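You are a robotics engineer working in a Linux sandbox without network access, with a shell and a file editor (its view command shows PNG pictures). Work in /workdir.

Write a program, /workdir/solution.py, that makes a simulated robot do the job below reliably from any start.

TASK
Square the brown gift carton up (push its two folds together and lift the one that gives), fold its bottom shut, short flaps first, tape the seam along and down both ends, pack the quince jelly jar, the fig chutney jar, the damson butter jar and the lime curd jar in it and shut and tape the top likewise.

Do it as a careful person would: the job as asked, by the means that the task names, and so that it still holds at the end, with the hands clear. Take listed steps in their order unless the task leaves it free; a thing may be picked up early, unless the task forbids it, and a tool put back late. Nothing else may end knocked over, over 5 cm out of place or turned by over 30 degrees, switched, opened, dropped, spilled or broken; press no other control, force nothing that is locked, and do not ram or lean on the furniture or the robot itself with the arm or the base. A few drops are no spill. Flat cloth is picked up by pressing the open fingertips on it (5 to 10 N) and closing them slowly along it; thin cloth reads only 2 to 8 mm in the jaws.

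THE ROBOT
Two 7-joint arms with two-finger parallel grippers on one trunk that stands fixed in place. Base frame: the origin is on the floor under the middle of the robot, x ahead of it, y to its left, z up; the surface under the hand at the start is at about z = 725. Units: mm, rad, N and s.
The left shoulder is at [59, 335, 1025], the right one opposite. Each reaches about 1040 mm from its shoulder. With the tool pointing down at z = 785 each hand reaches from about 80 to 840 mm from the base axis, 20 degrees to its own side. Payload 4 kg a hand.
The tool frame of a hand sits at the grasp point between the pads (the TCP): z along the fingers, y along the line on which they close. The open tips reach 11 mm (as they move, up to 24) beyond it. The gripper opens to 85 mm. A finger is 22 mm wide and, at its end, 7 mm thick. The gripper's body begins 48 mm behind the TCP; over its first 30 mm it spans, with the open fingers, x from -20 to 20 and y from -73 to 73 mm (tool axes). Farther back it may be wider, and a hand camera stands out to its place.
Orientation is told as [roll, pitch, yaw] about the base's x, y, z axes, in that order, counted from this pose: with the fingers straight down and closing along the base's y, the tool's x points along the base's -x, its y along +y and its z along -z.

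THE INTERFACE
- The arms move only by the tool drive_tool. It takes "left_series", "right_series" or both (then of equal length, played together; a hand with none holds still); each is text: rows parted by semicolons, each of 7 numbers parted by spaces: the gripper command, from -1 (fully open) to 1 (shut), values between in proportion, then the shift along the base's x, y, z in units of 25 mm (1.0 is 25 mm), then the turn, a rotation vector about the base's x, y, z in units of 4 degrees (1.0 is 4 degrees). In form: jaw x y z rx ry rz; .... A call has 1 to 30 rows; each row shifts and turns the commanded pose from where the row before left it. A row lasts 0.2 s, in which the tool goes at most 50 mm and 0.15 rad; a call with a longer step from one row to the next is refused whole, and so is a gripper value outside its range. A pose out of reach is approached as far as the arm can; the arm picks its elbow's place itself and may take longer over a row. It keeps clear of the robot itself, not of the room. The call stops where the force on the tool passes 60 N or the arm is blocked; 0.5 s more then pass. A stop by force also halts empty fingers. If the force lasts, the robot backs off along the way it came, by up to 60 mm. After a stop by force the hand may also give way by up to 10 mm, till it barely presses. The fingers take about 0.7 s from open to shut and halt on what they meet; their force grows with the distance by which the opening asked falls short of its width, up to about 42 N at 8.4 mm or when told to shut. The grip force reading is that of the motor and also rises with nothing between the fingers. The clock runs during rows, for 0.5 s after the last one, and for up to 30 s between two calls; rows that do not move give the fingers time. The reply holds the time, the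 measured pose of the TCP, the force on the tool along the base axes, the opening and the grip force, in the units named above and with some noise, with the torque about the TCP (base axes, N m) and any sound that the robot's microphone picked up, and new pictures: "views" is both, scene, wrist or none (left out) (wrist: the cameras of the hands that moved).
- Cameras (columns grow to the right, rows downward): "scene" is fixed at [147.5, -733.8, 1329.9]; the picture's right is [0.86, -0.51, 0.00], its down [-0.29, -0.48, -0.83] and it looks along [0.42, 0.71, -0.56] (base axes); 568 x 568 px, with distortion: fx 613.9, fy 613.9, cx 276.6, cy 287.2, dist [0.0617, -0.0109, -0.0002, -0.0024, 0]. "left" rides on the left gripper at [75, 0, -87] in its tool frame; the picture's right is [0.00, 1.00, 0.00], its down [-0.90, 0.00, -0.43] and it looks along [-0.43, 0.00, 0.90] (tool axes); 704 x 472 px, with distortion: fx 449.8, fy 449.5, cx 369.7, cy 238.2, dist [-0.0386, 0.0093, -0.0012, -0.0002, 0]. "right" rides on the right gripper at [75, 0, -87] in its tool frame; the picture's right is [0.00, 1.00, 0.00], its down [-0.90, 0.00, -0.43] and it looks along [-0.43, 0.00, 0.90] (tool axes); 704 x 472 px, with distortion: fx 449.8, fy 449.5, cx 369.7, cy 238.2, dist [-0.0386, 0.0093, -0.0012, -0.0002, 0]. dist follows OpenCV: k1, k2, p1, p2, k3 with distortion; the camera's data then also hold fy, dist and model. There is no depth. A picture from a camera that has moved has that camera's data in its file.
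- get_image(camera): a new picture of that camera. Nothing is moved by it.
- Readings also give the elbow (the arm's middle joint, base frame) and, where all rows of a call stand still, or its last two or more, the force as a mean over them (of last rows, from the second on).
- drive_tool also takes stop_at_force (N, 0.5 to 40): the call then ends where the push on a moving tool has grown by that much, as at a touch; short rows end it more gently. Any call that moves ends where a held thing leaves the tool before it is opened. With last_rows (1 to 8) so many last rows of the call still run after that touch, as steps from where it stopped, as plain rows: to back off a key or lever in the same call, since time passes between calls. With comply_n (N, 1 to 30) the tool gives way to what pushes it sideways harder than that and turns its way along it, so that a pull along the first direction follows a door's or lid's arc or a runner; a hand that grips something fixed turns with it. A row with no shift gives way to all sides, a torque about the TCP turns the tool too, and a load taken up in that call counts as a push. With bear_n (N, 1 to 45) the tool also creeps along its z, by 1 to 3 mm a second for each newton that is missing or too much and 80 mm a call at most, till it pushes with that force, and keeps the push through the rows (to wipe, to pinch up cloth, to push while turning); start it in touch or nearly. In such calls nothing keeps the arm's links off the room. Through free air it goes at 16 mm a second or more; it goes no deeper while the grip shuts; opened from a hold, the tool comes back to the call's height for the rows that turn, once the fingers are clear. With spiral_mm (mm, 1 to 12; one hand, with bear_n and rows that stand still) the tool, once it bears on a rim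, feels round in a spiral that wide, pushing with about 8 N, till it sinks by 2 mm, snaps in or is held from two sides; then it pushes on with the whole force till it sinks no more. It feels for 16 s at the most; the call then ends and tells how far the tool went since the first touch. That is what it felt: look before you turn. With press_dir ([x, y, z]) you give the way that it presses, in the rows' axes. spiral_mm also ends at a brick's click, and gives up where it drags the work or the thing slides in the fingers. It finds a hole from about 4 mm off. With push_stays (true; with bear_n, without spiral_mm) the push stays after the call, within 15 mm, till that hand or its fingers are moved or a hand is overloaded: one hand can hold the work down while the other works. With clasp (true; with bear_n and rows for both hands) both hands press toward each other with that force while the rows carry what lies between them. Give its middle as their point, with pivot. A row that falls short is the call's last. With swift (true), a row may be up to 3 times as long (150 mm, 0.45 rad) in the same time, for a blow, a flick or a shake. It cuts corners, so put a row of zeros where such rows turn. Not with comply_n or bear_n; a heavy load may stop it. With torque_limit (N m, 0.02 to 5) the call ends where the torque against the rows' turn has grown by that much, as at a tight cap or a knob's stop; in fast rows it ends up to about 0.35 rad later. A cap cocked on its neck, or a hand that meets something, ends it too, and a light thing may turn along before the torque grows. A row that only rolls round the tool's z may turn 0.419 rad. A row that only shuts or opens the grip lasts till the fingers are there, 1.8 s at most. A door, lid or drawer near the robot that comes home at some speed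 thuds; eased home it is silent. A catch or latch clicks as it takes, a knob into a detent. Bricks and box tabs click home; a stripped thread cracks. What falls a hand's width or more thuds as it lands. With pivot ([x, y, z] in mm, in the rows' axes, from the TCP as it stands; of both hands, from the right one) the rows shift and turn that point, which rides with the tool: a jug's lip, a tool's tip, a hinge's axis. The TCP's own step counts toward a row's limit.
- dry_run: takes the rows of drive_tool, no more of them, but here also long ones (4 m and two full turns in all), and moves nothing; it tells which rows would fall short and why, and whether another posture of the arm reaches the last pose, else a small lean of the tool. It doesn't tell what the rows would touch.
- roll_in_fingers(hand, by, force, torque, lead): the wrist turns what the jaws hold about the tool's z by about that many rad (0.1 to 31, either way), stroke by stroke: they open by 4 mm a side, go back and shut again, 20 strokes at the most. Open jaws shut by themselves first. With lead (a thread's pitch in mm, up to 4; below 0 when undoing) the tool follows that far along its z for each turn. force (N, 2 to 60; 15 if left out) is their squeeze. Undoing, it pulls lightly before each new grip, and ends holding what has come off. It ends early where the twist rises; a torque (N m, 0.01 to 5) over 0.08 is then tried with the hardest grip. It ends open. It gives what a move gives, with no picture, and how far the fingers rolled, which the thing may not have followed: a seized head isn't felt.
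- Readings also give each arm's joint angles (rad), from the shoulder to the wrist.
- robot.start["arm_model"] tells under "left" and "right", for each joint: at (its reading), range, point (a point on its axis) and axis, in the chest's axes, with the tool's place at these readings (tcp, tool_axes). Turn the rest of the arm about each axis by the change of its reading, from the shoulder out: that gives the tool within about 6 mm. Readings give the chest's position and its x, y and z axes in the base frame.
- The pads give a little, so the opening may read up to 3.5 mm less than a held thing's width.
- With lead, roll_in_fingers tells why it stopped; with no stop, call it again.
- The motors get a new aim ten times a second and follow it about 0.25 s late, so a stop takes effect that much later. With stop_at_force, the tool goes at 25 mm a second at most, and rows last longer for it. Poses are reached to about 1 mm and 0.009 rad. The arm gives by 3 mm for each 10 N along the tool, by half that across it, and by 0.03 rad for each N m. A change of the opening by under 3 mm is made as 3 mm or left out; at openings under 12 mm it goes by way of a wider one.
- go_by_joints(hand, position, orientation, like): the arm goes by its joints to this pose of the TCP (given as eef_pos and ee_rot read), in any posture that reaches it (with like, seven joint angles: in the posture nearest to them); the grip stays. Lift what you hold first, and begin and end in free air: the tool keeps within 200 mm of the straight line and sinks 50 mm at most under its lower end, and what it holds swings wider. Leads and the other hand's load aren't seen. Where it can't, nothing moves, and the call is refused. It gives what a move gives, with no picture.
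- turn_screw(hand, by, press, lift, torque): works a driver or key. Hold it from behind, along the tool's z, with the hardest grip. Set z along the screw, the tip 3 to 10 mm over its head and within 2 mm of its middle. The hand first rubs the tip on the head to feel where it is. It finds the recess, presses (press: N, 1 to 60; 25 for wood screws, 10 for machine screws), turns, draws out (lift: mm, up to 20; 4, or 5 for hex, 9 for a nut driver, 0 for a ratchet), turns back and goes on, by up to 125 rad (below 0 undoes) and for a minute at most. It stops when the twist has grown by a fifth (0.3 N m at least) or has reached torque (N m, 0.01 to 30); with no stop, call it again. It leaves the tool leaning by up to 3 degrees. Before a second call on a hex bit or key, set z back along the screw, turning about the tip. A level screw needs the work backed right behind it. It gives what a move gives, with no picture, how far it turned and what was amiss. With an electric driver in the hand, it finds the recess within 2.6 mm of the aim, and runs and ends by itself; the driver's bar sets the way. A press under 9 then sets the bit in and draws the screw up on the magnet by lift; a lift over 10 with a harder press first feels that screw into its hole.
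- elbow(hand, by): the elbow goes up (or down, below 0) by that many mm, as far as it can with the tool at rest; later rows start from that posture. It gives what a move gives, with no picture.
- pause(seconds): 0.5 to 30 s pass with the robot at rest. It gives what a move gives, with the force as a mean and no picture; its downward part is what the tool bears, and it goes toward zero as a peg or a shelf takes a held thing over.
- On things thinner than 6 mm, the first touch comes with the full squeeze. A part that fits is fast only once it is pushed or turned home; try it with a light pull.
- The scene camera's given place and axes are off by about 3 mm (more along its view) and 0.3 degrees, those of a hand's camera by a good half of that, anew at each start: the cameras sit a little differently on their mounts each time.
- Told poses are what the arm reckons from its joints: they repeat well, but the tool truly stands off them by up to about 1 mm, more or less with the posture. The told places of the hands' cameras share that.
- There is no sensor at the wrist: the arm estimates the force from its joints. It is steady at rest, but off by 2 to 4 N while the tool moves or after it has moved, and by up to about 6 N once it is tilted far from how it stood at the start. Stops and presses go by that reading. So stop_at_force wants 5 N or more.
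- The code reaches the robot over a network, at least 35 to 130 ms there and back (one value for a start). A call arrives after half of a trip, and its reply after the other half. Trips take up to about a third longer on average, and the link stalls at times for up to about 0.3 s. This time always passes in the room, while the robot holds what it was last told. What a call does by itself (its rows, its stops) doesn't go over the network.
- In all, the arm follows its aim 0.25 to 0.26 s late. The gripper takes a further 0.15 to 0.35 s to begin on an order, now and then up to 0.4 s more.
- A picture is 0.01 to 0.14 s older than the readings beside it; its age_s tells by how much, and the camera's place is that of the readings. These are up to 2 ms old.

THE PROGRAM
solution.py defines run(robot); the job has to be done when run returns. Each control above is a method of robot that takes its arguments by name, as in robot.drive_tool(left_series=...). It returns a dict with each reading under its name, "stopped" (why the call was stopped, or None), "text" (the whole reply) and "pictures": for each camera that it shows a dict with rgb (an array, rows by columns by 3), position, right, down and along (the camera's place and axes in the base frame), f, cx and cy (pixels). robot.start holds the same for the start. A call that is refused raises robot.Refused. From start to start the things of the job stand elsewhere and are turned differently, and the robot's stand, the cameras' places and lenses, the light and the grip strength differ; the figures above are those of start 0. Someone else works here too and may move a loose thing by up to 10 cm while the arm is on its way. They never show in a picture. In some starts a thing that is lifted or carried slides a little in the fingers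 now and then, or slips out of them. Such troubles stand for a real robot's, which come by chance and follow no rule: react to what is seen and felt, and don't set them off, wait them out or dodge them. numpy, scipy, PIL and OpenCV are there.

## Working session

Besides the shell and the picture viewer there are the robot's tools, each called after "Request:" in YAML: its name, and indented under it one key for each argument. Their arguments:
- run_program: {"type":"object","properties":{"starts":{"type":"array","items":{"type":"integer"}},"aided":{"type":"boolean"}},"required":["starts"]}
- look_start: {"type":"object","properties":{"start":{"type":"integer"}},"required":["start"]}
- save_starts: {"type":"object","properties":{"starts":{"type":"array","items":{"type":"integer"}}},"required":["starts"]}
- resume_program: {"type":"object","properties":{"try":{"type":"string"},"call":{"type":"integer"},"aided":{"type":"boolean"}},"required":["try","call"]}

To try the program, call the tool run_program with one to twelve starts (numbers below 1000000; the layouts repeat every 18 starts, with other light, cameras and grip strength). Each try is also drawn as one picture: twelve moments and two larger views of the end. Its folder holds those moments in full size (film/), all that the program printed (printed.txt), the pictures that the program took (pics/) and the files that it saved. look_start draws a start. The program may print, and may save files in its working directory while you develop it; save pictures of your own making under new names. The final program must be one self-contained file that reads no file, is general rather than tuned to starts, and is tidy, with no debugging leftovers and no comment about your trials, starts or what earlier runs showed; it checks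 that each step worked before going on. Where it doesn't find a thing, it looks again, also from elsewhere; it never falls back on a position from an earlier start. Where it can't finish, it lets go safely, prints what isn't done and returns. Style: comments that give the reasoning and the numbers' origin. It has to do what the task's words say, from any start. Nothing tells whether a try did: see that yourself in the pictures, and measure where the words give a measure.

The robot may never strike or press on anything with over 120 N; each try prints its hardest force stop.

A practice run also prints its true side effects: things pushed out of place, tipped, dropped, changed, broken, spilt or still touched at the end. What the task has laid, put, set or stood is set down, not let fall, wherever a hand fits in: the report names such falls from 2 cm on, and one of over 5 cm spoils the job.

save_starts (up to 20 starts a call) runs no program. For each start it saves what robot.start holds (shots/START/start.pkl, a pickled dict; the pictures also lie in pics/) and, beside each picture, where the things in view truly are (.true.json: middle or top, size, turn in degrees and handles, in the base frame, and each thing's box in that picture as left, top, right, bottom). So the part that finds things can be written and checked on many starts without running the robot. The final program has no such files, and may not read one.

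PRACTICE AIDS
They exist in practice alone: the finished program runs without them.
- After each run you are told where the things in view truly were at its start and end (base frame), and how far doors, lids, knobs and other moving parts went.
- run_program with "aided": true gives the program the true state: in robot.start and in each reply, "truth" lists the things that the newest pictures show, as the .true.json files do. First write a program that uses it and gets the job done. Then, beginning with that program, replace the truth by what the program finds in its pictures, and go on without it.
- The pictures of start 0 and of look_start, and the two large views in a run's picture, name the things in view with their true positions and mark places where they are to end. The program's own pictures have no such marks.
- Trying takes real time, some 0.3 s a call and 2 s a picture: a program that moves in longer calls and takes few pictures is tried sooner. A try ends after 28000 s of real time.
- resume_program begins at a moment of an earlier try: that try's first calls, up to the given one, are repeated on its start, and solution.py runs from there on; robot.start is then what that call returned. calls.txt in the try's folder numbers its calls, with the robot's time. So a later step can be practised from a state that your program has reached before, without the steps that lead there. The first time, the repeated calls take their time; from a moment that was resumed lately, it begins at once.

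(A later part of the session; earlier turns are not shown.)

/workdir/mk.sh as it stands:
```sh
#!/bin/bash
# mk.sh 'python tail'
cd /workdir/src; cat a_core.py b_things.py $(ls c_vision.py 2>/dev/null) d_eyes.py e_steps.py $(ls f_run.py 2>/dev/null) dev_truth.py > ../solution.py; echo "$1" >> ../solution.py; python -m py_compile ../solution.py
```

```bash
cd /workdir; sed -n 1,330p src/e_steps.py
```

```text
# ---------------------------------------------------------------- the steps


def on_flap(box, outward, along, angle, axes):
    """Waypoint of shut fingers that fold a flap inward by angle, touching its outer face.

    The flap's crease lies toward outward from the box's middle. The fingers start near the
    flap's end and work toward its middle as it goes down, where it no longer slips off them.
    """
    crease = outward * (HALF_LENGTH if outward[0] else HALF_WIDTH) + along
    up_flap = UP * cos(angle) - outward * sin(angle)
    face = UP * sin(angle) + outward * cos(angle)
    stand_off = BOARD / 2 + 11 * abs(axes[:, 0] @ face)  # an edge of the fingertips touches first
    point = crease + up_flap * (61 - 18 * sin(max(angle, 0))) + face * stand_off
    return box.waypoint(point, axes, tip(0), SHUT)


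def shifted(waypoint, by):
    return (waypoint[0] + by, *waypoint[1:])


def holding_gun(part, at, axes, hold=HOLD):
    """The waypoint that brings a part of the gun to a point, with the gun turned to these axes."""
    return at + axes @ (hold.point - part), axes @ hold.axes


def rolled_up(gun, share, hold=HOLD):
    """The gun on its way from its side (share 0) to nearly upright (1), its heel on the table.

    Lifted flat, its head would twist it out of the pads; upright, they bear it squarely.
    The heel slides to where the handle rises clear of the carton and the wrist has room.
    """
    heel = gun.at(*HEEL)
    heel += share * (np.clip(heel, (540, -660, 0), (680, -490, np.inf)) - heel)
    axes = (turn(UP, gun.yaw + (-35 - gun.yaw) * share) @ turn(EY, 25 * share ** 2)
            @ turn(EX, 75 * share))
    return holding_gun(HEEL, heel + UP * 12 * np.hypot(*axes[2, :2]), axes, hold)


def gun_route(gun):
    """From the heel's last touch to beside the station, within the reach of the wrist."""
    return [(rolled_up(gun, 1)[0] + 130 * UP, turn(UP, -30) @ turn(EY, 45) @ turn(EX, 90) @ HOLD.axes),
            (vec(500, -420, 1050), turn(EY, 65) @ turn(EX, 90) @ HOLD.axes)]


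CLASP_DEPTH = 60  # below the box's upper end


def clasp(side, place, roll, slope, squeeze=4.5):
    """Waypoint of a hand whose fingers slope down at a long wall, one edge of their tips on it."""
    edge = 1 if slope >= 0 else -1
    spin = turn(EY, roll)
    point = vec(0, side * (73.3 - 0.85 * abs(sin(slope)) - squeeze), 11 * edge)
    return place.waypoint(spin @ point, spin @ leaning(side, 90 - slope, 90 * side), tip(edge, 50), 50)


def between(a, b, share):
    return Frame(a.origin + (b.origin - a.origin) * share, a.yaw + wrap(b.yaw - a.yaw) * share)


def astride(box, angle, opening=50):
    """Waypoint of the left hand with the left long flap between its jaws. The outer finger
    folds the flap, so that in the end one finger stands on each long flap."""
    radius = 60 - 13 * sin(max(angle, 0))
    point = (-58, HALF_WIDTH - radius * sin(angle) + BOARD / 2 * cos(angle) - 25,
             radius * cos(angle) + BOARD / 2 * sin(angle))
    return box.waypoint(point, turn(EY, -10) @ DOWN, tip(1, 50), opening)


class Job:
    """The steps. Each looks first at how things stand, so it can be tried again."""

    def __init__(self, robot):
        self.arms = Arms(robot)
        self.eyes = Eyes(self.arms)
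        self.gun = self.tray = self.carton = None  # where each was last seen
        self.flat_place = self.station = None
        self.gun_place = None  # where the gun belongs, while it is away from there
        self.hold, self.no_slide = HOLD, None
        self.stages = [UPRIGHT]  # how the flaps of the carton's upper end may stand
        self.pushed = self.lifted = self.turned = False  # what has been begun with the carton
        self.put_down = None  # frees a hand of what it carries, should a step go wrong

    def rest(self, left, right):
        self.arms.rest("right", right)
        self.arms.rest("left", left)

    def let_go(self):
        """After trouble: set down what is carried, and lift both hands clear."""
        put_down, self.put_down = self.put_down, None
        if put_down:
            with suppress(Trouble):
                put_down()
        for hand in HANDS:
            with suppress(Trouble):
                self.arms.grip(hand, min(OPEN, self.arms.width(hand) + 15))
                if self.arms.aim[hand][0][2] < 1000:
                    self.arms.withdraw(hand, 50)
                    self.arms.go(hand, (at_height(self.arms.aim[hand][0], 1040), None))

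    def survey(self):
        """Find the tray and the gun, and choose the working places between them."""
        self.rest(90, -270)
        self.tray = self.eyes.tray(vec(500, 110, 0))
        self.gun = self.eyes.calibrate(vec(480, -520, 0))
        # Within this patch both arms reach the folds, and the left one the lying tube's flap.
        places = [Frame((x, y, TABLE), 0) for x in range(490, 551, 5) for y in range(-310, -79, 3)]
        self.flat_place = max(places, key=lambda place: min(self.room_for_flat(place), 20)
                              - 0.05 * flat_distance(place.origin, (500, -215))).origin
        # The hands need some 45 mm beside each long wall.
        beside_gun, beside_tray = self.gun.at(*HUB)[1] + 52 + 125, self.tray.outline[:, 1].min() - 115
        y = min(max(-200, beside_gun), beside_tray)
        # Any nearer, and the right elbow cannot bend enough to take the gun down the near wall.
        self.station = vec(478 + 0.5 * (y + 200), y, TABLE)
        self.carton = Frame(self.flat_place, 0)

    def room_for_flat(self, flat):
        """The least gap between the things around and the flat carton with a hand at each fold."""
        tall = [(*jar[:2], JAR_RADIUS) for jar in self.tray.jars.values()]
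        tall += [(*self.gun.at(x, y)[:2], radius) for x, y, radius in GUN_DISCS]
        every = tall + [(x, y, 0) for x, y in self.tray.outline]

        def gap(discs, half_size):
            discs = np.array(discs)
            beyond = np.abs((discs[:, :2] - flat.origin[:2]) @ flat.axes[:2, :2]) - half_size
            return np.min(np.linalg.norm(np.maximum(beyond, 0), axis=1)
                          + np.minimum(beyond.max(axis=1), 0) - discs[:, 2])

        # The carton itself, the fingertips, and the fingers' wider links above them.
        return min(gap(every, (HALF_TUBE, HALF_FLAT)), gap(every, (10, HALF_FLAT + 31)),
                   gap(tall, (47, HALF_FLAT + 44)))

    # ---- squaring up

    def square_up(self):
        if self.pushed:
            with suppress(Trouble):  # the try before may have opened it after all
                return self.look_at_tube(detours=())
        self.line_up()
        self.push_folds()
        self.look_at_tube()

    def look_at_tube(self, detours=DETOURS):
        self.rest(90, -90)
        self.carton = self.eyes.tube(self.carton.origin, detours)
        return self.carton

    def line_up(self):
        """Slide the flat carton to where each hand has one of its folds on its own side."""
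        for _ in range(7):
            self.rest(90, -90)
            flat = self.carton = self.eyes.flat(self.carton.origin)
            miss = flat_distance(self.flat_place, flat.origin)
            if abs(flat.yaw) < 6 and (miss < 5 or miss < 20 and self.room_for_flat(flat) > 5):
                return
            self.slide(flat)
        raise Trouble("the flat carton does not slide into place")

    def slide(self, flat):
        """Two fingertips pressed on the carton drag it: they grip it better than the table does."""
        arms = self.arms
        swing = np.clip(-flat.yaw, -48, 48)
        start = Frame(flat.origin, -swing / 2)
        across = flat.axes.T @ start.axes[:, 1]
        spread = 1 / max(abs(across[0]) / (HALF_TUBE - 22), abs(across[1]) / (HALF_FLAT - 25))

        def finger(side, place, height):
            return place.waypoint((0, side * spread, height), leaning(side, 15, 90 * side), tip(-1), SHUT)

        arms.both(finger, [(start, 200), (start, 30)])
        arms.both(finger, [(start, 14)], step=5, rest=2)
        for hand in HANDS:
            if arms.press(hand, 7, depth=14, unloaded=arms.force(hand)[2]) < 4:
                raise Trouble("the fingers do not feel the flat carton")
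        depth = {SIDE[hand]: arms.aim[hand][0][2] - finger(SIDE[hand], start, 0)[0][2] for hand in HANDS}
        # Lying far askew, it first goes to the middle, so that its corners swing clear.
        askew = abs(flat.yaw) > 35
        goal = vec(455, *self.flat_place[1:]) if abs(flat.yaw) > 48 else self.flat_place
        stages = [(Frame(flat.origin + (goal - flat.origin) * min(1, t * (2 if askew else 1)),
                         start.yaw + swing * (max(0, 2 * t - 1) if askew else t)),)
                  for t in np.linspace(0, 1, 9)[1:]]
        arms.both(lambda side, place: finger(side, place, depth[side]), stages, step=10, swing=0.06)
        arms.both(finger, [(*stages[-1], 200)])
        self.carton = Frame(goal, flat.yaw + swing)

    def push_folds(self):
        """Push the two folds together, lift the one that gives, and bend the creases well over."""
        arms, flat = self.arms, self.carton
        height = {1: 0.0, -1: 0.0}

        def at_fold(side, inward, lift):
            point = (0, side * (HALF_FLAT - inward), height[side] + lift[side < 0])
            return flat.waypoint(point, leaning(side, 6, 90 * side), tip(1), SHUT)

        def above_table(hand, edge):
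            p, axes = arms.pose(hand)
            return (p + axes @ tip(edge))[2] - TABLE

        # The folds are 7 mm thick, so each hand feels for the table to get its height right.
        arms.both(at_fold, [(-7, (200, 200)), (-7, (30, 30))])
        arms.both(at_fold, [(-7, (12, 12))], step=6)
        arms.both(at_fold, [(-7, (0.5, 0.5))], step=3, rest=2)
        table = {SIDE[hand]: above_table(hand, -1) for hand in HANDS}
        if max(table.values()) > 3:
            raise Trouble("a finger came down on something beside the fold")
        # The left fold is met at its middle, the right one a little higher, so the left gives.
        wanted = {1: table[1] + 3.5, -1: table[-1] + 5.4}
        height.update(wanted)
        for _ in range(3):
            arms.both(at_fold, [(-3, (0, 0))], rest=1)
            errors = {SIDE[hand]: wanted[SIDE[hand]] - above_table(hand, 1) for hand in HANDS}
            if max(map(abs, errors.values())) < 0.4:
                break
            for side in errors:
                height[side] += 0.7 * errors[side]
        arms.both(at_fold, [(6, (0, 0))], step=2, rest=2)
        height.update(wanted)
        flat_span, self.pushed = arms.span(), True
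        # The arms give about 1 mm a newton, and the fold gives at 15 to 30 N. It then opens by
        # the 20 degrees that these heights allow, which brings the hands 7 mm nearer.
        lifting = [(6, (20, 0)), (12, (20, 0)), (16, (32, 8))]
        arms.both(at_fold, lifting, step=2, rest=2)
        for inward in (20, 24, 28, 32):
            arms.both(at_fold, [(inward, (44, 16))], step=3, rest=2)
            if arms.span() < flat_span - 5:
                break

        def opened(side, corner, rise, left_lean, right_lean, squeeze):
            """The lower crease stays on the table, the short wall beside it rises by rise, and
            the corners at the fingers are open by corner."""
            wall, slope = (FLAT_LONG, corner - rise) if side > 0 else (FLAT_SHORT, rise)
            lean = left_lean if side > 0 else right_lean
            point = (0, HALF_FLAT - FLAT_LONG + side * (wall * cos(slope) - squeeze),
                     max(4 + wall * sin(slope), table[side] + 1.5 + 22 * sin(lean)))
            return flat.waypoint(point, leaning(side, lean, 90 * side), tip(1), SHUT)

        stages = np.array([(40, 21, 12, 12, 9), (60, 33, 18, 18, 2), (90, 53, 25, 25, -2),
                           (110, 66, 35, 35, -2), (125, 78, 40, 40, -2), (100, 75, 32, 32, -2),
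                           (80, 72, 28, 22, -2), (60, 58, 25, 15, -2), (45, 45, 25, 15, -8)], float)
        arms.both(opened, stages[:1], step=8, rest=1)
        if arms.span() > flat_span - 8:
            arms.both(at_fold, [*lifting[::-1], (6, (0, 0)), (-7, (0, 0))], step=5)
            raise Trouble("neither fold gives")
        for before, stage in zip(stages, stages[1:]):
            arms.both(opened, np.linspace(before, stage, 5)[1:], step=8, rest=1)
        arms.move(**{hand: [(arms.aim[hand][0] + flat.axes @ vec(0, SIDE[hand] * out, up), None)
                            for out, up in ((22, 25), (40, 220))] for hand in HANDS})

    def stand_up(self):
        """Take the lying tube by a bottom flap, bend it square, and stand it bottom up."""
        arms = self.arms
        if self.lifted:
            with suppress(Trouble):  # it may have come to stand after all
                return self.look_at_box("bottom", detours=())
        tube = self.look_at_tube()
        arms.rest("right", -90)
        # The level hand comes from the left front: straight from the front is the robot's trunk.
        axes = turn(UP, -45) @ turn(EY, -90) @ turn(UP, 90) @ DOWN
        pinch = vec(-WALL / 2 - 45, -10, 0)
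        take = tube.waypoint(pinch, axes, opening=60)
        back = tube.axes @ vec(-60, 0, 0)
        # Between level and upright the hand swings 35 degrees to the left. The straight way leads
        # through the stretched wrist, from which it may come out wound up to its stop.
        halfway = turn(UP, 35) @ turn(EY, 45) @ axes
        arms.go("left", (vec(470, -120, 1040), halfway, 60), shifted(take, back + 140 * UP), shifted(take, back))
        if arms.go("left", take, stop_at_force=15) or not 2 < arms.grip("left", SHUT) < 6:
            raise Trouble("the left hand missed the flap")

        def upright(crease, yaw):
            """The pinched flap straight up, the middle of its crease at this point."""
            return Frame(crease, yaw).waypoint(turn(EY, 90) @ (pinch + WALL / 2 * EX), turn(EY, 90) @ axes)

        def set_down():
            down = upright(at_height(self.station, CREASES["bottom"]) + HALF_WIDTH * EY, 90)
            arms.go("left", shifted(down, 75 * UP), shifted(down, 25 * UP), carrying=["left"])
            arms.go("left", shifted(down, -1 * UP), step=4, stop_at_force=12)
            arms.grip("left", 40)
            arms.shift("left", -60 * down[1][:, 2] + 30 * UP)
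            self.carton = Frame(self.station, 0)

        def let_wall_go():
            arms.grip("right", 40)
            arms.withdraw("right", 80)
            arms.go("right", (REST["right"] + vec(0, -50, 20), yawed(-90)))

        # It hangs clear of the jars and the gun, with its far wall in the left hand.
        crease = vec(530, -230, CREASES["bottom"] + 75)
        self.lifted = True
        arms.go("left", (at_height(take[0], 1000), None), (vec(470, -210, 1060), halfway),
                upright(crease + 30 * UP, 35), upright(crease, 0), carrying=["left"])

        def near_wall(corner):
            point = crease + vec(-FLAT_SHORT * sin(corner) - BOARD, FLAT_SHORT * cos(corner) - 60, 45)
            return point, leaning(-1, 30, -90)

        # The creases spring back by some 50 degrees, so they are bent that far beyond square.
        self.put_down = lambda: (let_wall_go(), set_down())
        corner = tube.corner - 4
        point, slant = near_wall(corner)
        arms.go("right", (point - 80 * slant[:, 2], slant, 55))
        arms.go("right", (point, slant), step=15)
        if not 2 < arms.grip("right", SHUT) < 6:
            raise Trouble("the right hand missed the flap")
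        arms.go("right", *map(near_wall, np.linspace(corner, 137, 9)[1:]), step=15, carrying=HANDS)
        arms.wait(3)
        arms.go("right", *map(near_wall, np.linspace(137, 92, 6)[1:]), step=15, carrying=HANDS)
        let_wall_go()
        self.put_down = None
        set_down()
        self.look_at_box("bottom")

    def look_at_box(self, end, left=0, detours=DETOURS):
        self.rest(left, -90)
        self.carton = self.eyes.box(self.carton.origin, end, self.stages, detours)
        return self.carton

    def box_at_station(self, end, left=0):
        """Look at the standing carton. Only near the station do the hands reach all round it,
        so from anywhere else they slide it back there."""
        for _ in range(3):
            box = self.look_at_box(end, left=left)
            if flat_distance(box.origin, self.station) < 30 and abs(box.yaw) < 10:
                return box
            self.rest(90, -90)
            start = self.clasp_box()
            goal = Frame(at_height(self.station, start.origin[2]), 0)
            self.arms.both(clasp, [(between(start, goal, t), 0, 45) for t in np.linspace(0, 1, 6)], step=8)
            self.arms.both(clasp, [(goal, 0, 45, -60), (Frame(goal.at(0, 0, 220), 0), 0, 45, -80)])
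            self.carton = goal
```

```bash
cd /workdir; sed -n 330,660p src/e_steps.py; cat src/f_run.py src/dev_truth.py
```

```text
            self.carton = goal
        raise Trouble("the carton does not slide to its station")

    # ---- shutting an end

    def shut(self, end):
        box = self.box_at_station(end)
        if box.stage not in (AJAR, CLOSED):
            self.stages = STAGES
            self.fold(end)
        elif self.eyes.is_taped(box):
            return self.tidy_gun()
        else:
            self.arms.rest("right", -180)
            self.arms.go("left", shifted(astride(box, 85), 120 * UP), shifted(astride(box, 85), 50 * UP), rest=1)
            unloaded = self.arms.force("left")[2]
            self.arms.go("left", astride(box, 85), step=5, rest=1)
            self.hold_seam(unloaded)
        self.stages = [AJAR, CLOSED]
        self.carton = self.eyes.held_box(box, end)
        self.take_gun()
        self.roll_tape()
        self.put_gun_back()
        self.arms.rest("left", 90)
        self.tidy_gun()
        if not self.eyes.is_taped(self.look_at_box(end, left=90)):
            raise Trouble("the tape does not run all the way")

    def hold_seam(self, unloaded):
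        """The flaps' springs take up to 9 N; the rest keeps the box from sliding under the gun."""
        if self.arms.press("left", 13, depth=21, unloaded=unloaded) < 8:
            raise Trouble("the left hand does not feel the long flaps")

    def fold(self, end):
        """Fold the short flaps, then the long ones. The left hand ends holding the seam shut."""
        arms, box = self.arms, self.carton
        arms.rest("right", -180)

        def short_flap(side, angle, lift=0):
            axes = turn(EY, -10 * side) @ yawed(90 * side - 90)
            return shifted(on_flap(box, -side * EX, 0, angle, axes), lift * UP)

        # Held 15 degrees past flat for a while, they stay more than half shut.
        arms.both(short_flap, [(-22, 80), (-22, -3)])
        arms.both(short_flap, [(angle, -3) for angle in range(0, 106, 15)], step=12)
        arms.wait(6)
        arms.both(short_flap, [(80,), (60,), (40, 10)], step=15)

        # The left hand's open fingers keep both down while the right long flap comes over.
        left_start, right_start = (min(int(angle), -7) - 18 for angle in box.flaps[1::2])  # outside of them
        slant = leaning(-1, 28, 90)
        right_flap = [on_flap(box, -EY, 35 * EX, angle, slant) for angle in (*range(right_start, 85, 12), 91)]
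        outside = box.axes @ vec(0, -20, 0)
        arms.go("right", (box.at(60, -20, 125), box.axes @ leaning(-1, 15, 180)),
                (box.at(60, -170, 150), None), shifted(right_flap[0], outside + 80 * UP),
                shifted(right_flap[0], outside))
        keep = [box.waypoint((0, 32, height), leaning(1, 15, 270), tip(1, OPEN), OPEN) for height in (116, 56, -12)]
        arms.go("left", (box.at(-60, 20, 125), box.axes @ leaning(1, 15, 0)),
                (box.at(-30, 70, 140), box.axes @ leaning(1, 15, 90), OPEN),
                (None, box.axes @ leaning(1, 15, 180)), *keep[:2])
        arms.go("left", keep[2], step=10)
        unloaded = arms.force("right")[2]
        arms.go("right", *right_flap, step=8, rest=1)
        # Folding the last flap takes some 5 N sideways, which only this press holds the box against.
        if arms.press("right", 19, depth=16, unloaded=unloaded) < 12:
            raise Trouble("the right hand does not feel its long flap")

        arms.withdraw("left", 110)
        over = shifted(astride(box, left_start, 76), box.axes @ vec(0, 10, 0))
        arms.go("left", (box.at(-60, 160, 130), box.axes @ yawed(180), 76), (None, box.axes @ yawed(90)),
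                (None, over[1]), shifted(over, 70 * UP), over, rest=1)
        unloaded = arms.force("left")[2]
        arms.go("left", *(astride(box, angle) for angle in (*range(left_start + 14, 80, 14), 85)), step=12, rest=1)
        self.hold_seam(unloaded)
        arms.withdraw("right", 110)
        arms.go("right", (box.at(110, -150, 190), None), (None, yawed(-180)))

    def look_at_gun(self):
        self.arms.rest("right", -180)
        self.gun = self.eyes.gun(self.gun.origin)
        return self.gun

    def grip_gun(self):
        """Shut the right hand on the handle of the lying gun, and return the gun's frame."""
        arms = self.arms
        for _ in range(3):
            gun = self.gun = self.eyes.gun(self.look_at_gun().origin, height=980)
            take = (*rolled_up(gun, 0), 50)
            arms.go("right", shifted(take, 60 * UP))
            if not arms.go("right", take, stop_at_force=15) and 19 < arms.grip("right", SHUT) < 26:
                return gun
            self.leave_gun()
        raise Trouble("the right hand misses the gun's handle")

    def leave_gun(self):
        self.arms.grip("right", 50)
        self.arms.shift("right", 200 * UP)

    def tidy_gun(self):
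        """A gun that has slipped lies away from its place, and is slid back there."""
        place = self.gun_place
        for _ in range(4 if place else 0):
            gun = self.look_at_gun()
            if flat_distance(gun.origin, place.origin) < 20 and abs(wrap(gun.yaw - place.yaw)) < 10:
                self.gun_place = None
                return
            gun = self.grip_gun()
            self.arms.go("right", *(rolled_up(between(gun, place, t), 0) for t in np.linspace(0, 1, 9)),
                         step=12, swing=0.08)
            self.leave_gun()
            self.gun = place
        if place:
            raise Trouble("the gun does not get back to its place")

    def take_gun(self):
        """Take the gun by its handle, roll it upright, and lift it."""
        self.tidy_gun()
        gun = self.gun_place = self.grip_gun()
        # The gun still lies flat, so whatever this first picture shows is the camera's own error.
        self.hold, self.no_slide = HOLD, self.eyes.slide()
        self.arms.go("right", *(rolled_up(gun, share) for share in np.linspace(0, 1, 11)[1:]),
                     *gun_route(gun), swing=0.08, carrying=["right"])
        self.put_down = self.put_gun_back

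    def check_hold(self):
        slide = self.eyes.slide() - self.no_slide
        if abs(slide[0]) > 25 or abs(slide[2]) > 12:
            raise Trouble("the gun has slid too far in the fingers")
        self.hold = slid(*slide)

    def put_gun_back(self):
        arms, gun = self.arms, self.gun_place
        self.put_down = None
        if arms.width("right") < 15:  # it has fallen out
            return
        route = gun_route(gun)
        if arms.aim["right"][0][1] > route[-1][0][1] + 20:  # at the carton: lift off it first
            arms.go("right", (at_height(arms.aim["right"][0], self.carton.origin[2] + 242), None), carrying=["right"])
            arms.withdraw("left", 100)
            arms.go("right", (vec(450, -400, 1130), route[-1][1]), swing=0.1, carrying=["right"])
        hold = self.hold._replace(axes=HOLD.axes)  # the table takes the sag out again
        arms.go("right", *route[::-1], swing=0.1, carrying=["right"])
        # A heel that meets the table early tells how far the gun has slid out of the hand.
        down = rolled_up(gun, 1, hold)
        arms.go("right", shifted(down, 60 * UP), swing=0.1, rest=2, carrying=["right"])
        arms.press("right", 5, depth=50, unloaded=arms.force("right")[2], step=5)
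        early = arms.aim["right"][0][2] - down[0][2]
        if early > 12:
            hold = hold._replace(point=hold.point - EX * min(early / sin(25), 85))
            arms.go("right", shifted(rolled_up(gun, 1, hold), 20 * UP), carrying=["right"])
        arms.go("right", *(rolled_up(gun, share, hold) for share in np.linspace(1, 0, 11)), step=12, swing=0.08)
        self.leave_gun()

    def roll_tape(self):
        """Up the far wall, along the seam, down the near wall, and cut."""
        arms = self.arms
        top = Frame(self.carton.at(0, 0, BOARD / 2), self.carton.yaw)

        def roller(x, z, pitch):
            return holding_gun(ROLLER, top.at(x, 0, z), top.axes @ turn(EY, pitch) @ turn(EX, 90), self.hold)

        def roll(*stages, step=5):
            arms.go("right", *(roller(*stage) for stage in stages), step=step, rest=1, carrying=["right"])

        self.check_hold()
        start = roller(130, 60, 100)
        arms.go("right", shifted(start, -100 * EY), start, carrying=["right"])
        self.check_hold()
        arms.go("right", roller(130, -43, 104), roller(122, -43, 104), step=20, rest=2, carrying=["right"])
        # The tape takes from about 3 N on, which is 0.6 N m at the end of the gun.
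        unloaded, weight, firm, sink = arms.torque("right")[1], arms.force("right")[2], 0, 0
        for x in range(113, 91, -3):
            roll((x, -43, 104))
            firm += unloaded - arms.torque("right")[1] > 0.6
            if unloaded - arms.torque("right")[1] > 0.95 or firm == 3:
                break
        for z in (-30, -18, -6):
            roll((x, z, 104), step=4)
        roll((104, -3, 102), (109, 2, 102), (108, 9, 102), (101, 14, 100), (93, 14, 95), (91, 10, 90), step=4)

        def along_seam(*stages):
            """The roller sinks or rises, within a few mm, so as to bear with 6 to 14 N."""
            nonlocal sink
            for x, z, pitch in stages:
                roll((x, z - sink, pitch), step=6)
                while arms.force("right")[2] - weight < 6 and sink < 7:
                    sink += 1.2
                    roll((x, z - sink, pitch))
                sink -= 1.2 * (arms.force("right")[2] - weight > 14)

        along_seam(*((x, 9, 90) for x in (91, 70, 48, 25)))

        # The tape now holds the seam, and the left hand makes way by moving to the box's edge.
        aside = top.waypoint((-65, 50, 1), leaning(1, 40, 0), vec(0, 7, 24), SHUT)
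        arms.go("left", (arms.aim["left"][0] + 60 * UP, None), shifted(aside, vec(0, 20, 56)), aside, rest=1)
        arms.press("left", 12, depth=18, unloaded=arms.force("left")[2])

        along_seam((0, 8.5, 75), (-25, 7, 60), (-50, 5.5, 50), (-75, 5.5, 35), (-90, 5, 20))
        # Pressed against the corner the level gun would wedge, so it goes round it through the air.
        roll((-97, 7, 20), (-104, 12, 20), (-113, 8, 20), (-116, -2, 20), (-116, -10, 20), step=4)

        def push():
            """The roller is 0.1 m below the hand, so the torque tells of the push as the force does."""
            return (arms.torque("right")[1] / 0.1 - arms.force("right")[0]) / 2

        x, unloaded = -113, push()
        for z in (-10, -25, -38):
            roll((x, z, 20))
            while push() - unloaded < 6 and x < -96:
                x += 1.5
                roll((x, z, 20))
        # Tipped forward, the gun sets its blade on the tape.
        arms.sounds.clear()
        roll((-125, -38, 20), (-125, -35, 40), (-120, -28, 55), (-120, -28, 70), step=8)
        for x in np.arange(x - 15, x, 3):
            if "snap" in arms.sounds:
                break
            roll((x, -28, 70), step=3)
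        roll((-135, -25, 70), step=15)

    # ---- turning over and packing

    def clasp_box(self):
        """Take the long walls between both hands' fingertips, near the box's centre of weight."""
        arms, box = self.arms, self.carton
        held = Frame(box.at(0, 0, -CLASP_DEPTH), box.yaw)
        arms.both(clasp, [(Frame(held.at(0, 0, 200), box.yaw), 0, 45, -80), (held, 0, 45, -60), (held, 0, 45, -8)],
                  rest=1)
        unloaded = arms.force("left")[1] - arms.force("right")[1]
        arms.both(clasp, [(held, 0, 45)], step=4, rest=1)
        if arms.force("left")[1] - arms.force("right")[1] - unloaded < 8:
            raise Trouble("the hands do not feel the box between them")
        return held

    def turn_over(self):
        """Roll the box end over end between both hands."""
        arms = self.arms
        if self.turned:
            with suppress(Trouble):  # it may have come to stand on its bottom after all
                return self.look_at_box("top", detours=())
        self.stages = [CLOSED]
        box = self.look_at_box("bottom", left=90)
        self.rest(90, -90)
        start = self.clasp_box()
        self.turned, self.stages = True, [UPRIGHT]
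        lifted, aloft = Frame(start.at(0, 0, 70), box.yaw), Frame((480, -150, 950), 0)
        over, down = (Frame(self.station + (CLASP_DEPTH + 1 + lift) * UP, 0) for lift in (72, 0))
        shares = np.linspace(0, 1, 8)[1:]
        arms.both(clasp, [(lifted, 0, 45)] + [(between(lifted, aloft, t), 0, 45 * (1 - t)) for t in shares], step=15)
        arms.both(clasp, [(aloft, roll, 0) for roll in range(10, 181, 10)], swing=0.1)
        arms.both(clasp, [(between(aloft, over, t), 180, -55 * t) for t in shares], step=15)
        arms.both(clasp, [(down, 180, -55)], step=8)
        arms.both(clasp, [(down, 180, -55, -20), (Frame(down.at(0, 0, 220), 0), 180, -55, -35)])
        self.carton = down
        self.look_at_box("top", left=90)

    def spread_flaps(self):
        """Bend the long top flaps outward, so that a hand fits in."""
        arms = self.arms
        box = self.box_at_station("top", left=270)
        arms.rest("right", -270)

        def inside(side, angle, radius, lift=0):
            point = (0, side * (HALF_WIDTH + radius * sin(angle) - BOARD / 2 * cos(angle)),
                     radius * cos(angle) + BOARD / 2 * sin(angle) + lift)
            return box.waypoint(point, leaning(side, 30, 270 * side), tip(1, 50), 50)

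        # Held at 68 degrees for a while, they spring back to about half of that.
        self.stages = [UPRIGHT, SPREAD]
        arms.both(inside, [(-20, 58, 90), (-20, 58)])
        arms.both(inside, [(angle, 55) for angle in (0, 20, 35, 50, 68)], step=10)
        arms.wait(4)
        arms.both(inside, [(45, 56), (20, 58), (0, 60, 10), (0, 60, 120)], step=15)
        if max(self.look_at_box("top", left=270).flaps[1::2]) > -22:
            raise Trouble("the long flaps do not stay spread")

    def is_packed(self, name):
        """True if the jar stands in the carton, as the last view of the carton shows it."""
        jar = find_jar(self.eyes.view, name)
        return bool(jar) and np.all(np.abs((jar.origin - self.carton.origin) @ self.carton.axes)[:2]
                                    < (HALF_LENGTH - 20, HALF_WIDTH - 20))

    def pack(self, name):
        arms = self.arms
        x, y, yaw = PACKING[name]
        box = self.box_at_station("top", left=yaw)
        if self.is_packed(name):
            return
        arms.rest("right", -90)
        near = self.tray.jars.get(name, self.tray.origin)
        # Beside the carton's spread flap the hand only fits with its flat side toward it.
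        take_yaw = yaw if near[1] - box.origin[1] > 235 else 270
        arms.rest("left", take_yaw)
        jar = self.eyes.jar(name, near, take_yaw)
        # The hand leans toward its camera, away from the flap behind it.
        turning = [turn(UP, angle) @ turn(EY, -8) @ DOWN for angle in np.linspace(take_yaw, yaw + box.yaw, 4)]
        take, axes = at_height(jar.origin, LID_HEIGHT - 13), turning[-1]
        arms.go("left", (take + 50 * UP, turning[0], 72))
        if arms.go("left", (take, None), stop_at_force=12) or not 46 < arms.grip("left", 45) < 53:
            raise Trouble(f"the left hand missed the {name} jar")

        def put_back():
            if arms.width("left") > 46:
                arms.go("left", (at_height(arms.aim["left"][0], 990), None), (at_height(take, 990), None))
                self.set_jar_down(take)

        self.put_down = put_back
        place = at_height(box.at(x, y), take[2] + BOARD)
        over = (at_height(box.origin, 990), turn(EX, -15) @ axes)
        arms.go("left", *((at_height(take, 990), turned) for turned in turning), over,
                (at_height((box.origin + place) / 2, 900), axes), carrying=["left"])
        self.set_jar_down(place)
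        arms.go("left", over)
        self.look_at_box("top", left=yaw)
        if not self.is_packed(name):
            raise Trouble(f"the {name} jar does not stand in the carton")

    def set_jar_down(self, place):
        """Feeling for the last 25 mm, in case the jar has slid down in the fingers."""
        arms = self.arms
        arms.go("left", (place + 70 * UP, None), (place + 25 * UP, None), rest=2, carrying=["left"])
        arms.press("left", 6, depth=33, unloaded=arms.force("left")[2], step=3)
        self.put_down = None
        arms.grip("left", 62)
        arms.go("left", (place + 60 * UP, None))

def run(robot):
    job = Job(robot)
    steps = [("find the tray and the tape gun", job.survey),
             ("square the carton up", job.square_up),
             ("stand it bottom up", job.stand_up),
             ("shut and tape the bottom", partial(job.shut, "bottom")),
             ("turn the carton over", job.turn_over),
             ("spread its top flaps", job.spread_flaps),
             *((f"pack the {name} jar", partial(job.pack, name)) for name in JARS),
             ("shut and tape the top", partial(job.shut, "top"))]
    for number, (name, step) in enumerate(steps):
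        for _ in range(6):
            try:
                step()
                break
            except Trouble as trouble:
                print(f"{name}: {trouble}")
                job.let_go()
        else:
            print("Not done:", "; ".join(name for name, _ in steps[number:]))
            return
    with suppress(Trouble):
        job.rest(0, 0)
    print("The carton is packed, shut and taped.")

# ================= dev: logging =================
import pickle,time,sys
P_='brown gift carton'; SEEN={}
_look=Arms.look
def look(self,hand,camera_at,yaw,tilt):
    v=_look(self,hand,camera_at,yaw,tilt); v['truth']={t['name']:t for t in self.reading.get('truth') or []}; return v
Arms.look=look
def t_flat(v):
    c=v['truth'].get(P_)
    if c: f=Frame(at_height(c['centre'],TABLE),wrap(c['yaw']+90)); return Frame(f.at(0,-70),f.yaw)
def t_tube(v):
    T=v['truth']; t=T[P_+' back bottom flap']; H=vec(*t['pivot']); yaw=wrap(heading(t['axis'])+90,180)
    f=Frame(H,yaw); f=Frame(f.at(WALL/2,0),yaw); f.corner=np.degrees(np.arcsin(min(1,(H[2]-726.75)/144))); return f
def t_box(v,end,*a,**k):
    T=v['truth']; K=[f'{P_} {n} {end} flap' for n in('left','right','front','back')]
    P=[vec(*T[k]['pivot']) for k in K if k in T]
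    f,b=(T.get(k) for k in K[2:])
    C=(vec(*f['pivot'])+vec(*b['pivot']))/2; r=Frame(C,wrap(heading(f['axis']),180))
    if len(P)==4: r=Frame(at_height(np.mean(P,0),C[2]),wrap(heading(P[1]-P[0]),180))
    r.flaps=[T[k]['now'] if k in T else None for k in K]; return r
def t_gun(v):
    g=v['truth'].get('red tape gun')
    if g: return Frame(g['centre'],g['yaw'])
def t_jar(v,name):
    j=v['truth'].get(name+' jar')
    if j: return Frame(at_height(j['centre'],LID_HEIGHT),0)
TRUE=dict(find_flat=t_flat,find_tube=t_tube,find_box=t_box,find_gun=t_gun,find_jar=t_jar,find_tray=None,find_tape=None,find_slide=None)
_n=[0]; _last=[None]
def fmt(f): return str(f if f is None else np.round(f,2)) if not isinstance(f,Frame) else f"{np.round(f.origin,1).tolist()} {f.yaw:.1f} "+(f'corner {f.corner:.0f}' if hasattr(f,'corner') else '')
def hook(name):
    real=globals()[name]
    def f(v,*a,**k):
        if _last[0] is not v['rgb']:
            _last[0]=v['rgb']; _n[0]+=1; d=dict(v); d['rgb']=cv2.imencode('.png',v['rgb'][:,:,::-1])[1]; P=lambda x:(x.origin,x.yaw) if isinstance(x,Frame) else x
            pickle.dump((name,[P(x) for x in a],{n:P(x) for n,x in k.items()},d),open(f'look_{_n[0]:02d}.pkl','wb'))
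        try: t=TRUE[name](v,*a,**k)
        except (KeyError,TypeError): t=None
        n=len(LAST); r=real(v,*a,**k)
        log(f'#{_n[0]}',name,*[x for x in a if isinstance(x,(str,int))],fmt(r),*LAST[n:],f'ERR {np.round(r.origin-t.origin,1).tolist()} {wrap(r.yaw-t.yaw):.1f}' if t and r else 'true '+fmt(t) if t else ''); return r
    globals()[name]=f
def log(*a): print(*a,file=LOG,flush=True)
class Counted:
    def __init__(s,r,k): s.r=r; s.k=k; s.start=r.start; s.Refused=r.Refused; s.step=None
    def __getattr__(s,name):
        def call(**kw):
            fr=sys._getframe(1); where=''; top=''
            while fr:
                if isinstance(fr.f_locals.get('self'),Job): where=where or f'{fr.f_code.co_name}:{fr.f_lineno}'; top=(fr.f_code.co_name,fr.f_locals.get('end') or fr.f_locals.get('name'))
                fr=fr.f_back
            if top!=s.step: s.step=top; log('==',top,s.k)
            o=getattr(s.r,name)(**kw); s.k+=1
            i=lambda v:','.join(f'{x:.0f}' for x in v)
            extra=[l[:150] for l in o['text'].split('\n') if l and not l.startswith(('clock','left_','right_','chest','left joints allow','right joints allow','pictures','truth','taken','left joint','right joint'))]
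            hs=[h for h in HANDS if h+'_series' in kw or kw.get('hand')==h]
            if 'clock' in o: log(f"[{s.k}] {o['clock']:.0f} {where} "+' '.join(f"{h[0].upper()}{'*' if h in hs else ''}({i(o[h+'_eef_pos'])}) F{i(o[h+'_force'])} w{o[h+'_grip_width']:.1f}" for h in HANDS),f"Ty{o['right_wrist_torque'][1]}",*extra); print(s.k,where,*[i(np.degrees(o[h+'_joint angles'])) for h in HANDS],file=JL,flush=True)
            return o
        return call
def dev(robot,first=0):
    global LOG,JL
    LOG=open('log.txt','w'); JL=open('joints.txt','w')
    for n in TRUE: hook(n)
    return Counted(robot,first)
final_run=run
def run(robot): final_run(dev(robot))
```

```bash
cd /workdir; ./mk.sh ''; tail -3 solution.py; cat dev/tf.py; cat dev/tail_drop.py; cat dev/ds.py; cat dev/kin1.py
```

```text
final_run=run
def run(robot): final_run(dev(robot))

exec(open('/workdir/dev/ds.py').read()); exec(open('/workdir/src/a_core.py').read()); exec(open('/workdir/src/b_things.py').read()); exec(open('/workdir/src/c_vision.py').read())
V=len(sys.argv)>2; bad=[]; n=0
for kind in('lying','find_tray','find_fallen'):
  for tag,a,k,v in looks(kind,sys.argv[1]):
    T=v['truth']
    if not T: continue
    st={m:at_height(T[m+' jar']['centre'],LID_HEIGHT) for m in JARS if m+' jar' in T and T[m+' jar'].get('tilt',0)<20}
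    for name in JARS:
        j=T.get(name+' jar'); LAST.clear(); f=find_fallen(v,name,[p for m,p in st.items() if m!=name]); n+=1
        if j and name not in st:
            e=None if f is None else np.round(f.origin-j['centre'])[:2]; dy=None if f is None else round(wrap(f.yaw-j['yaw']+90))
            ok=f is not None and np.hypot(*e)<7 and (j['tilt']>150 or abs(dy)<12)
            if V or not ok: print(tag,name[:4],'tilt',j['tilt'],LAST,e,dy,'off',round(flat_distance(v['position'],j['centre'])),'z',round(v['position'][2]))
        elif f is not None: print(tag,name[:4],'FALSE',LAST,np.round(f.origin),'standing at',st.get(name))
print(n)
import random
def snap(job,tag,hand='left',at=None,yaw=90,tilt=25):
    a=job.arms; v=a.look(hand,at,yaw,tilt); d=dict(v); d['rgb']=cv2.imencode('.png',v['rgb'][:,:,::-1])[1]; _n[0]+=1
    pickle.dump(('lying',[tag],{},d),open(f'look_{_n[0]:02d}.pkl','wb')); return v['truth']
def run(robot):
    job=Job(dev(robot)); a=job.arms; random.seed(int(robot.start['left_eef_pos'][0]*10))
    job.rest(90,-90)
    T=snap(job,'all',at=vec(500,110,1250)); mid=vec(*T['yellow jar tray']['centre']); up={n:T[n+' jar']['centre'] for n in JARS}
    for rnd in range(4):
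        for name in JARS:
            if name not in up: continue
            yaw=PACKING[name][2]; a.rest('left',yaw); axes=turn(UP,yaw)@turn(EY,-8)@DOWN; take=at_height(up[name],LID_HEIGHT-13)
            a.go('left',(take+110*UP,axes,72),(take+50*UP,axes))
            if a.go('left',(take,axes),stop_at_force=12) or not 46<a.grip('left',45)<53:
                print('miss',name); a.grip('left',72); a.shift('left',150*UP); del up[name]; continue
            h=random.uniform(20,70)
            try: a.go('left',(take+h*UP,None),(at_height(take,990),None,56))
            except Trouble as t: print(t)
            a.wait(3); a.rest('left',90)
            T=snap(job,name,at=at_height(mid,1300)); j=T.get(name+' jar')
            print(rnd,name[:4],f'h{h:.0f}',j and (np.round(vec(*j['centre'])-take)[:2].tolist(),j['centre'][2],j.get('tilt')))
            for n in list(up):
                j=T.get(n+' jar')
                if j and not j.get('tilt'): up[n]=j['centre']
                else: del up[n]
    for n in JARS:
        j=T.get(n+' jar')
        if j and j.get('tilt'):
            print(j)
            for yaw,z in((90,1100),(270,1000)):
                a.rest('left',yaw); snap(job,n,at=at_height(j['centre'],z),yaw=yaw)
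import pickle,glob,cv2,numpy as np,sys,os
def load(f):
    n,a,k,v=pickle.load(open(f,'rb')); v['rgb']=cv2.imdecode(v['rgb'],1)[:,:,::-1].copy(); return n,a,k,v
def looks(name,pat='runs/*/look_*.pkl'):
    for f in sorted(glob.glob(pat)):
        n,a,k,v=pickle.load(open(f,'rb'))
        if n==name: v['rgb']=cv2.imdecode(v['rgb'],1)[:,:,::-1].copy(); yield f[5:-4].replace('_start','s').replace('/look',''),a,k,v
def mont(ims,out,cols,sc=1.0):
    L=[]
    for t,im in ims:
        im=cv2.resize(np.ascontiguousarray(im[:,:,::-1]),None,fx=sc,fy=sc,interpolation=cv2.INTER_AREA if sc<1 else cv2.INTER_CUBIC); cv2.putText(im,t,(4,14),0,0.45,(0,0,0),3); cv2.putText(im,t,(4,14),0,0.45,(0,255,255),1); L.append(im)
    H=max(i.shape[0] for i in L); W=max(i.shape[1] for i in L); M=np.zeros(((len(L)+cols-1)//cols*H,cols*W,3),np.uint8)
    for k,i in enumerate(L): M[k//cols*H:k//cols*H+i.shape[0],k%cols*W:k%cols*W+i.shape[1]]=i
    cv2.imwrite(out,M)
exec(open('/workdir/dev/lib0.py').read()); exec(open('/workdir/dev/kin0.py').read())
np.set_printoptions(precision=2,suppress=True,linewidth=200)
S0=pickle.load(open('/workdir/shots/0/start.pkl','rb')); K={h:Kin(S0,h) for h in('left','right')}
def swivel(k,q,sg):
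    _,_,P,_=k.fk(q); s,e,w=P[1],P[3],P[5]; n=unit(w-s); up=unit(Z-n*n[2]); out=np.cross(up,n)*sg
    return np.degrees(np.arctan2((e-s)@out,(e-s)@up))
def iks(h,p,R,sw,q0=None):
    from scipy.optimize import least_squares
    k=K[h]; sg=1 if h=='left' else -1
    def f(q):
        pp,RR,P,X=k.fk(q); return np.r_[(p-pp)/300,cv2.Rodrigues(R@RR.T)[0].ravel(),np.radians((swivel(k,q,sg)-sw+180)%360-180)]
    best=None
    for d5 in(0,1.5,-1.5,3):
      for d7 in(0,-2.5):
        q=k.at.copy() if q0 is None else q0.copy(); q[4]+=d5; q[6]+=d7
        r=least_squares(f,q,method='lm',max_nfev=400); q=(r.x+np.pi)%(2*np.pi)-np.pi
        if r.cost<1e-6 and q[3]>0:
            if q[1]<0: q[0]+=np.pi; q[1]*=-1; q[2]+=np.pi
            if q[5]<0: q[4]+=np.pi; q[5]*=-1; q[6]+=np.pi
            return (q+np.pi)%(2*np.pi)-np.pi
    return None
def table(h,items,sws=(0,30,60,90)):
    for n,(p,R) in items:
        out=[]
        for sw in sws:
            q=iks(h,p,R,sw); out.append('-'*20 if q is None else ' '.join(f'{np.degrees(x):4.0f}' for x in q[3:]))
        print(f'{n:18s}',' | '.join(out),'  W',np.round(p-R[:,2]*310))
def follow(h,q,W,tag=''):
    k=K[h]; p,R,_,_=k.fk(q); Q=[q]; bad=0
    for w in W:
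        p1=p if w[0] is None else w[0]; R1=R if w[1] is None else w[1]
        dr=Rot.from_matrix(R1@R.T).as_rotvec(); n=int(max(1,np.linalg.norm(p1-p)/30,np.linalg.norm(dr)/0.12))
        for i in range(1,n+1):
            q,ok=k.ik(p+(p1-p)*i/n,rv(dr*i/n)@R,q,mg=0); Q.append(q); bad+=not ok
        p,R=p1,R1
    Q=np.degrees(Q); sg=1 if h=='left' else -1
    print(f"{tag:14s} {'BAD%d'%bad if bad else 'ok'} sw {swivel(k,np.radians(Q[0]),sg):.0f}->{swivel(k,q,sg):.0f} q2max {Q[:,1].max():.0f} q4 {Q[:,3].min():.0f}..{Q[:,3].max():.0f} q5 {Q[:,4].min():.0f}..{Q[:,4].max():.0f} q6 {Q[:,5].min():.0f}..{Q[:,5].max():.0f} q7 {Q[:,6].min():.0f}..{Q[:,6].max():.0f} elbow {np.round(k.fk(q)[2][3])}")
    return q
RG=Rz(180)@R0
def gunpose(c,al,heading=180):
    G=gunR(al,heading); return (np.asarray(c,float)+G@(GRASP-ROLLER),G@RG)
```

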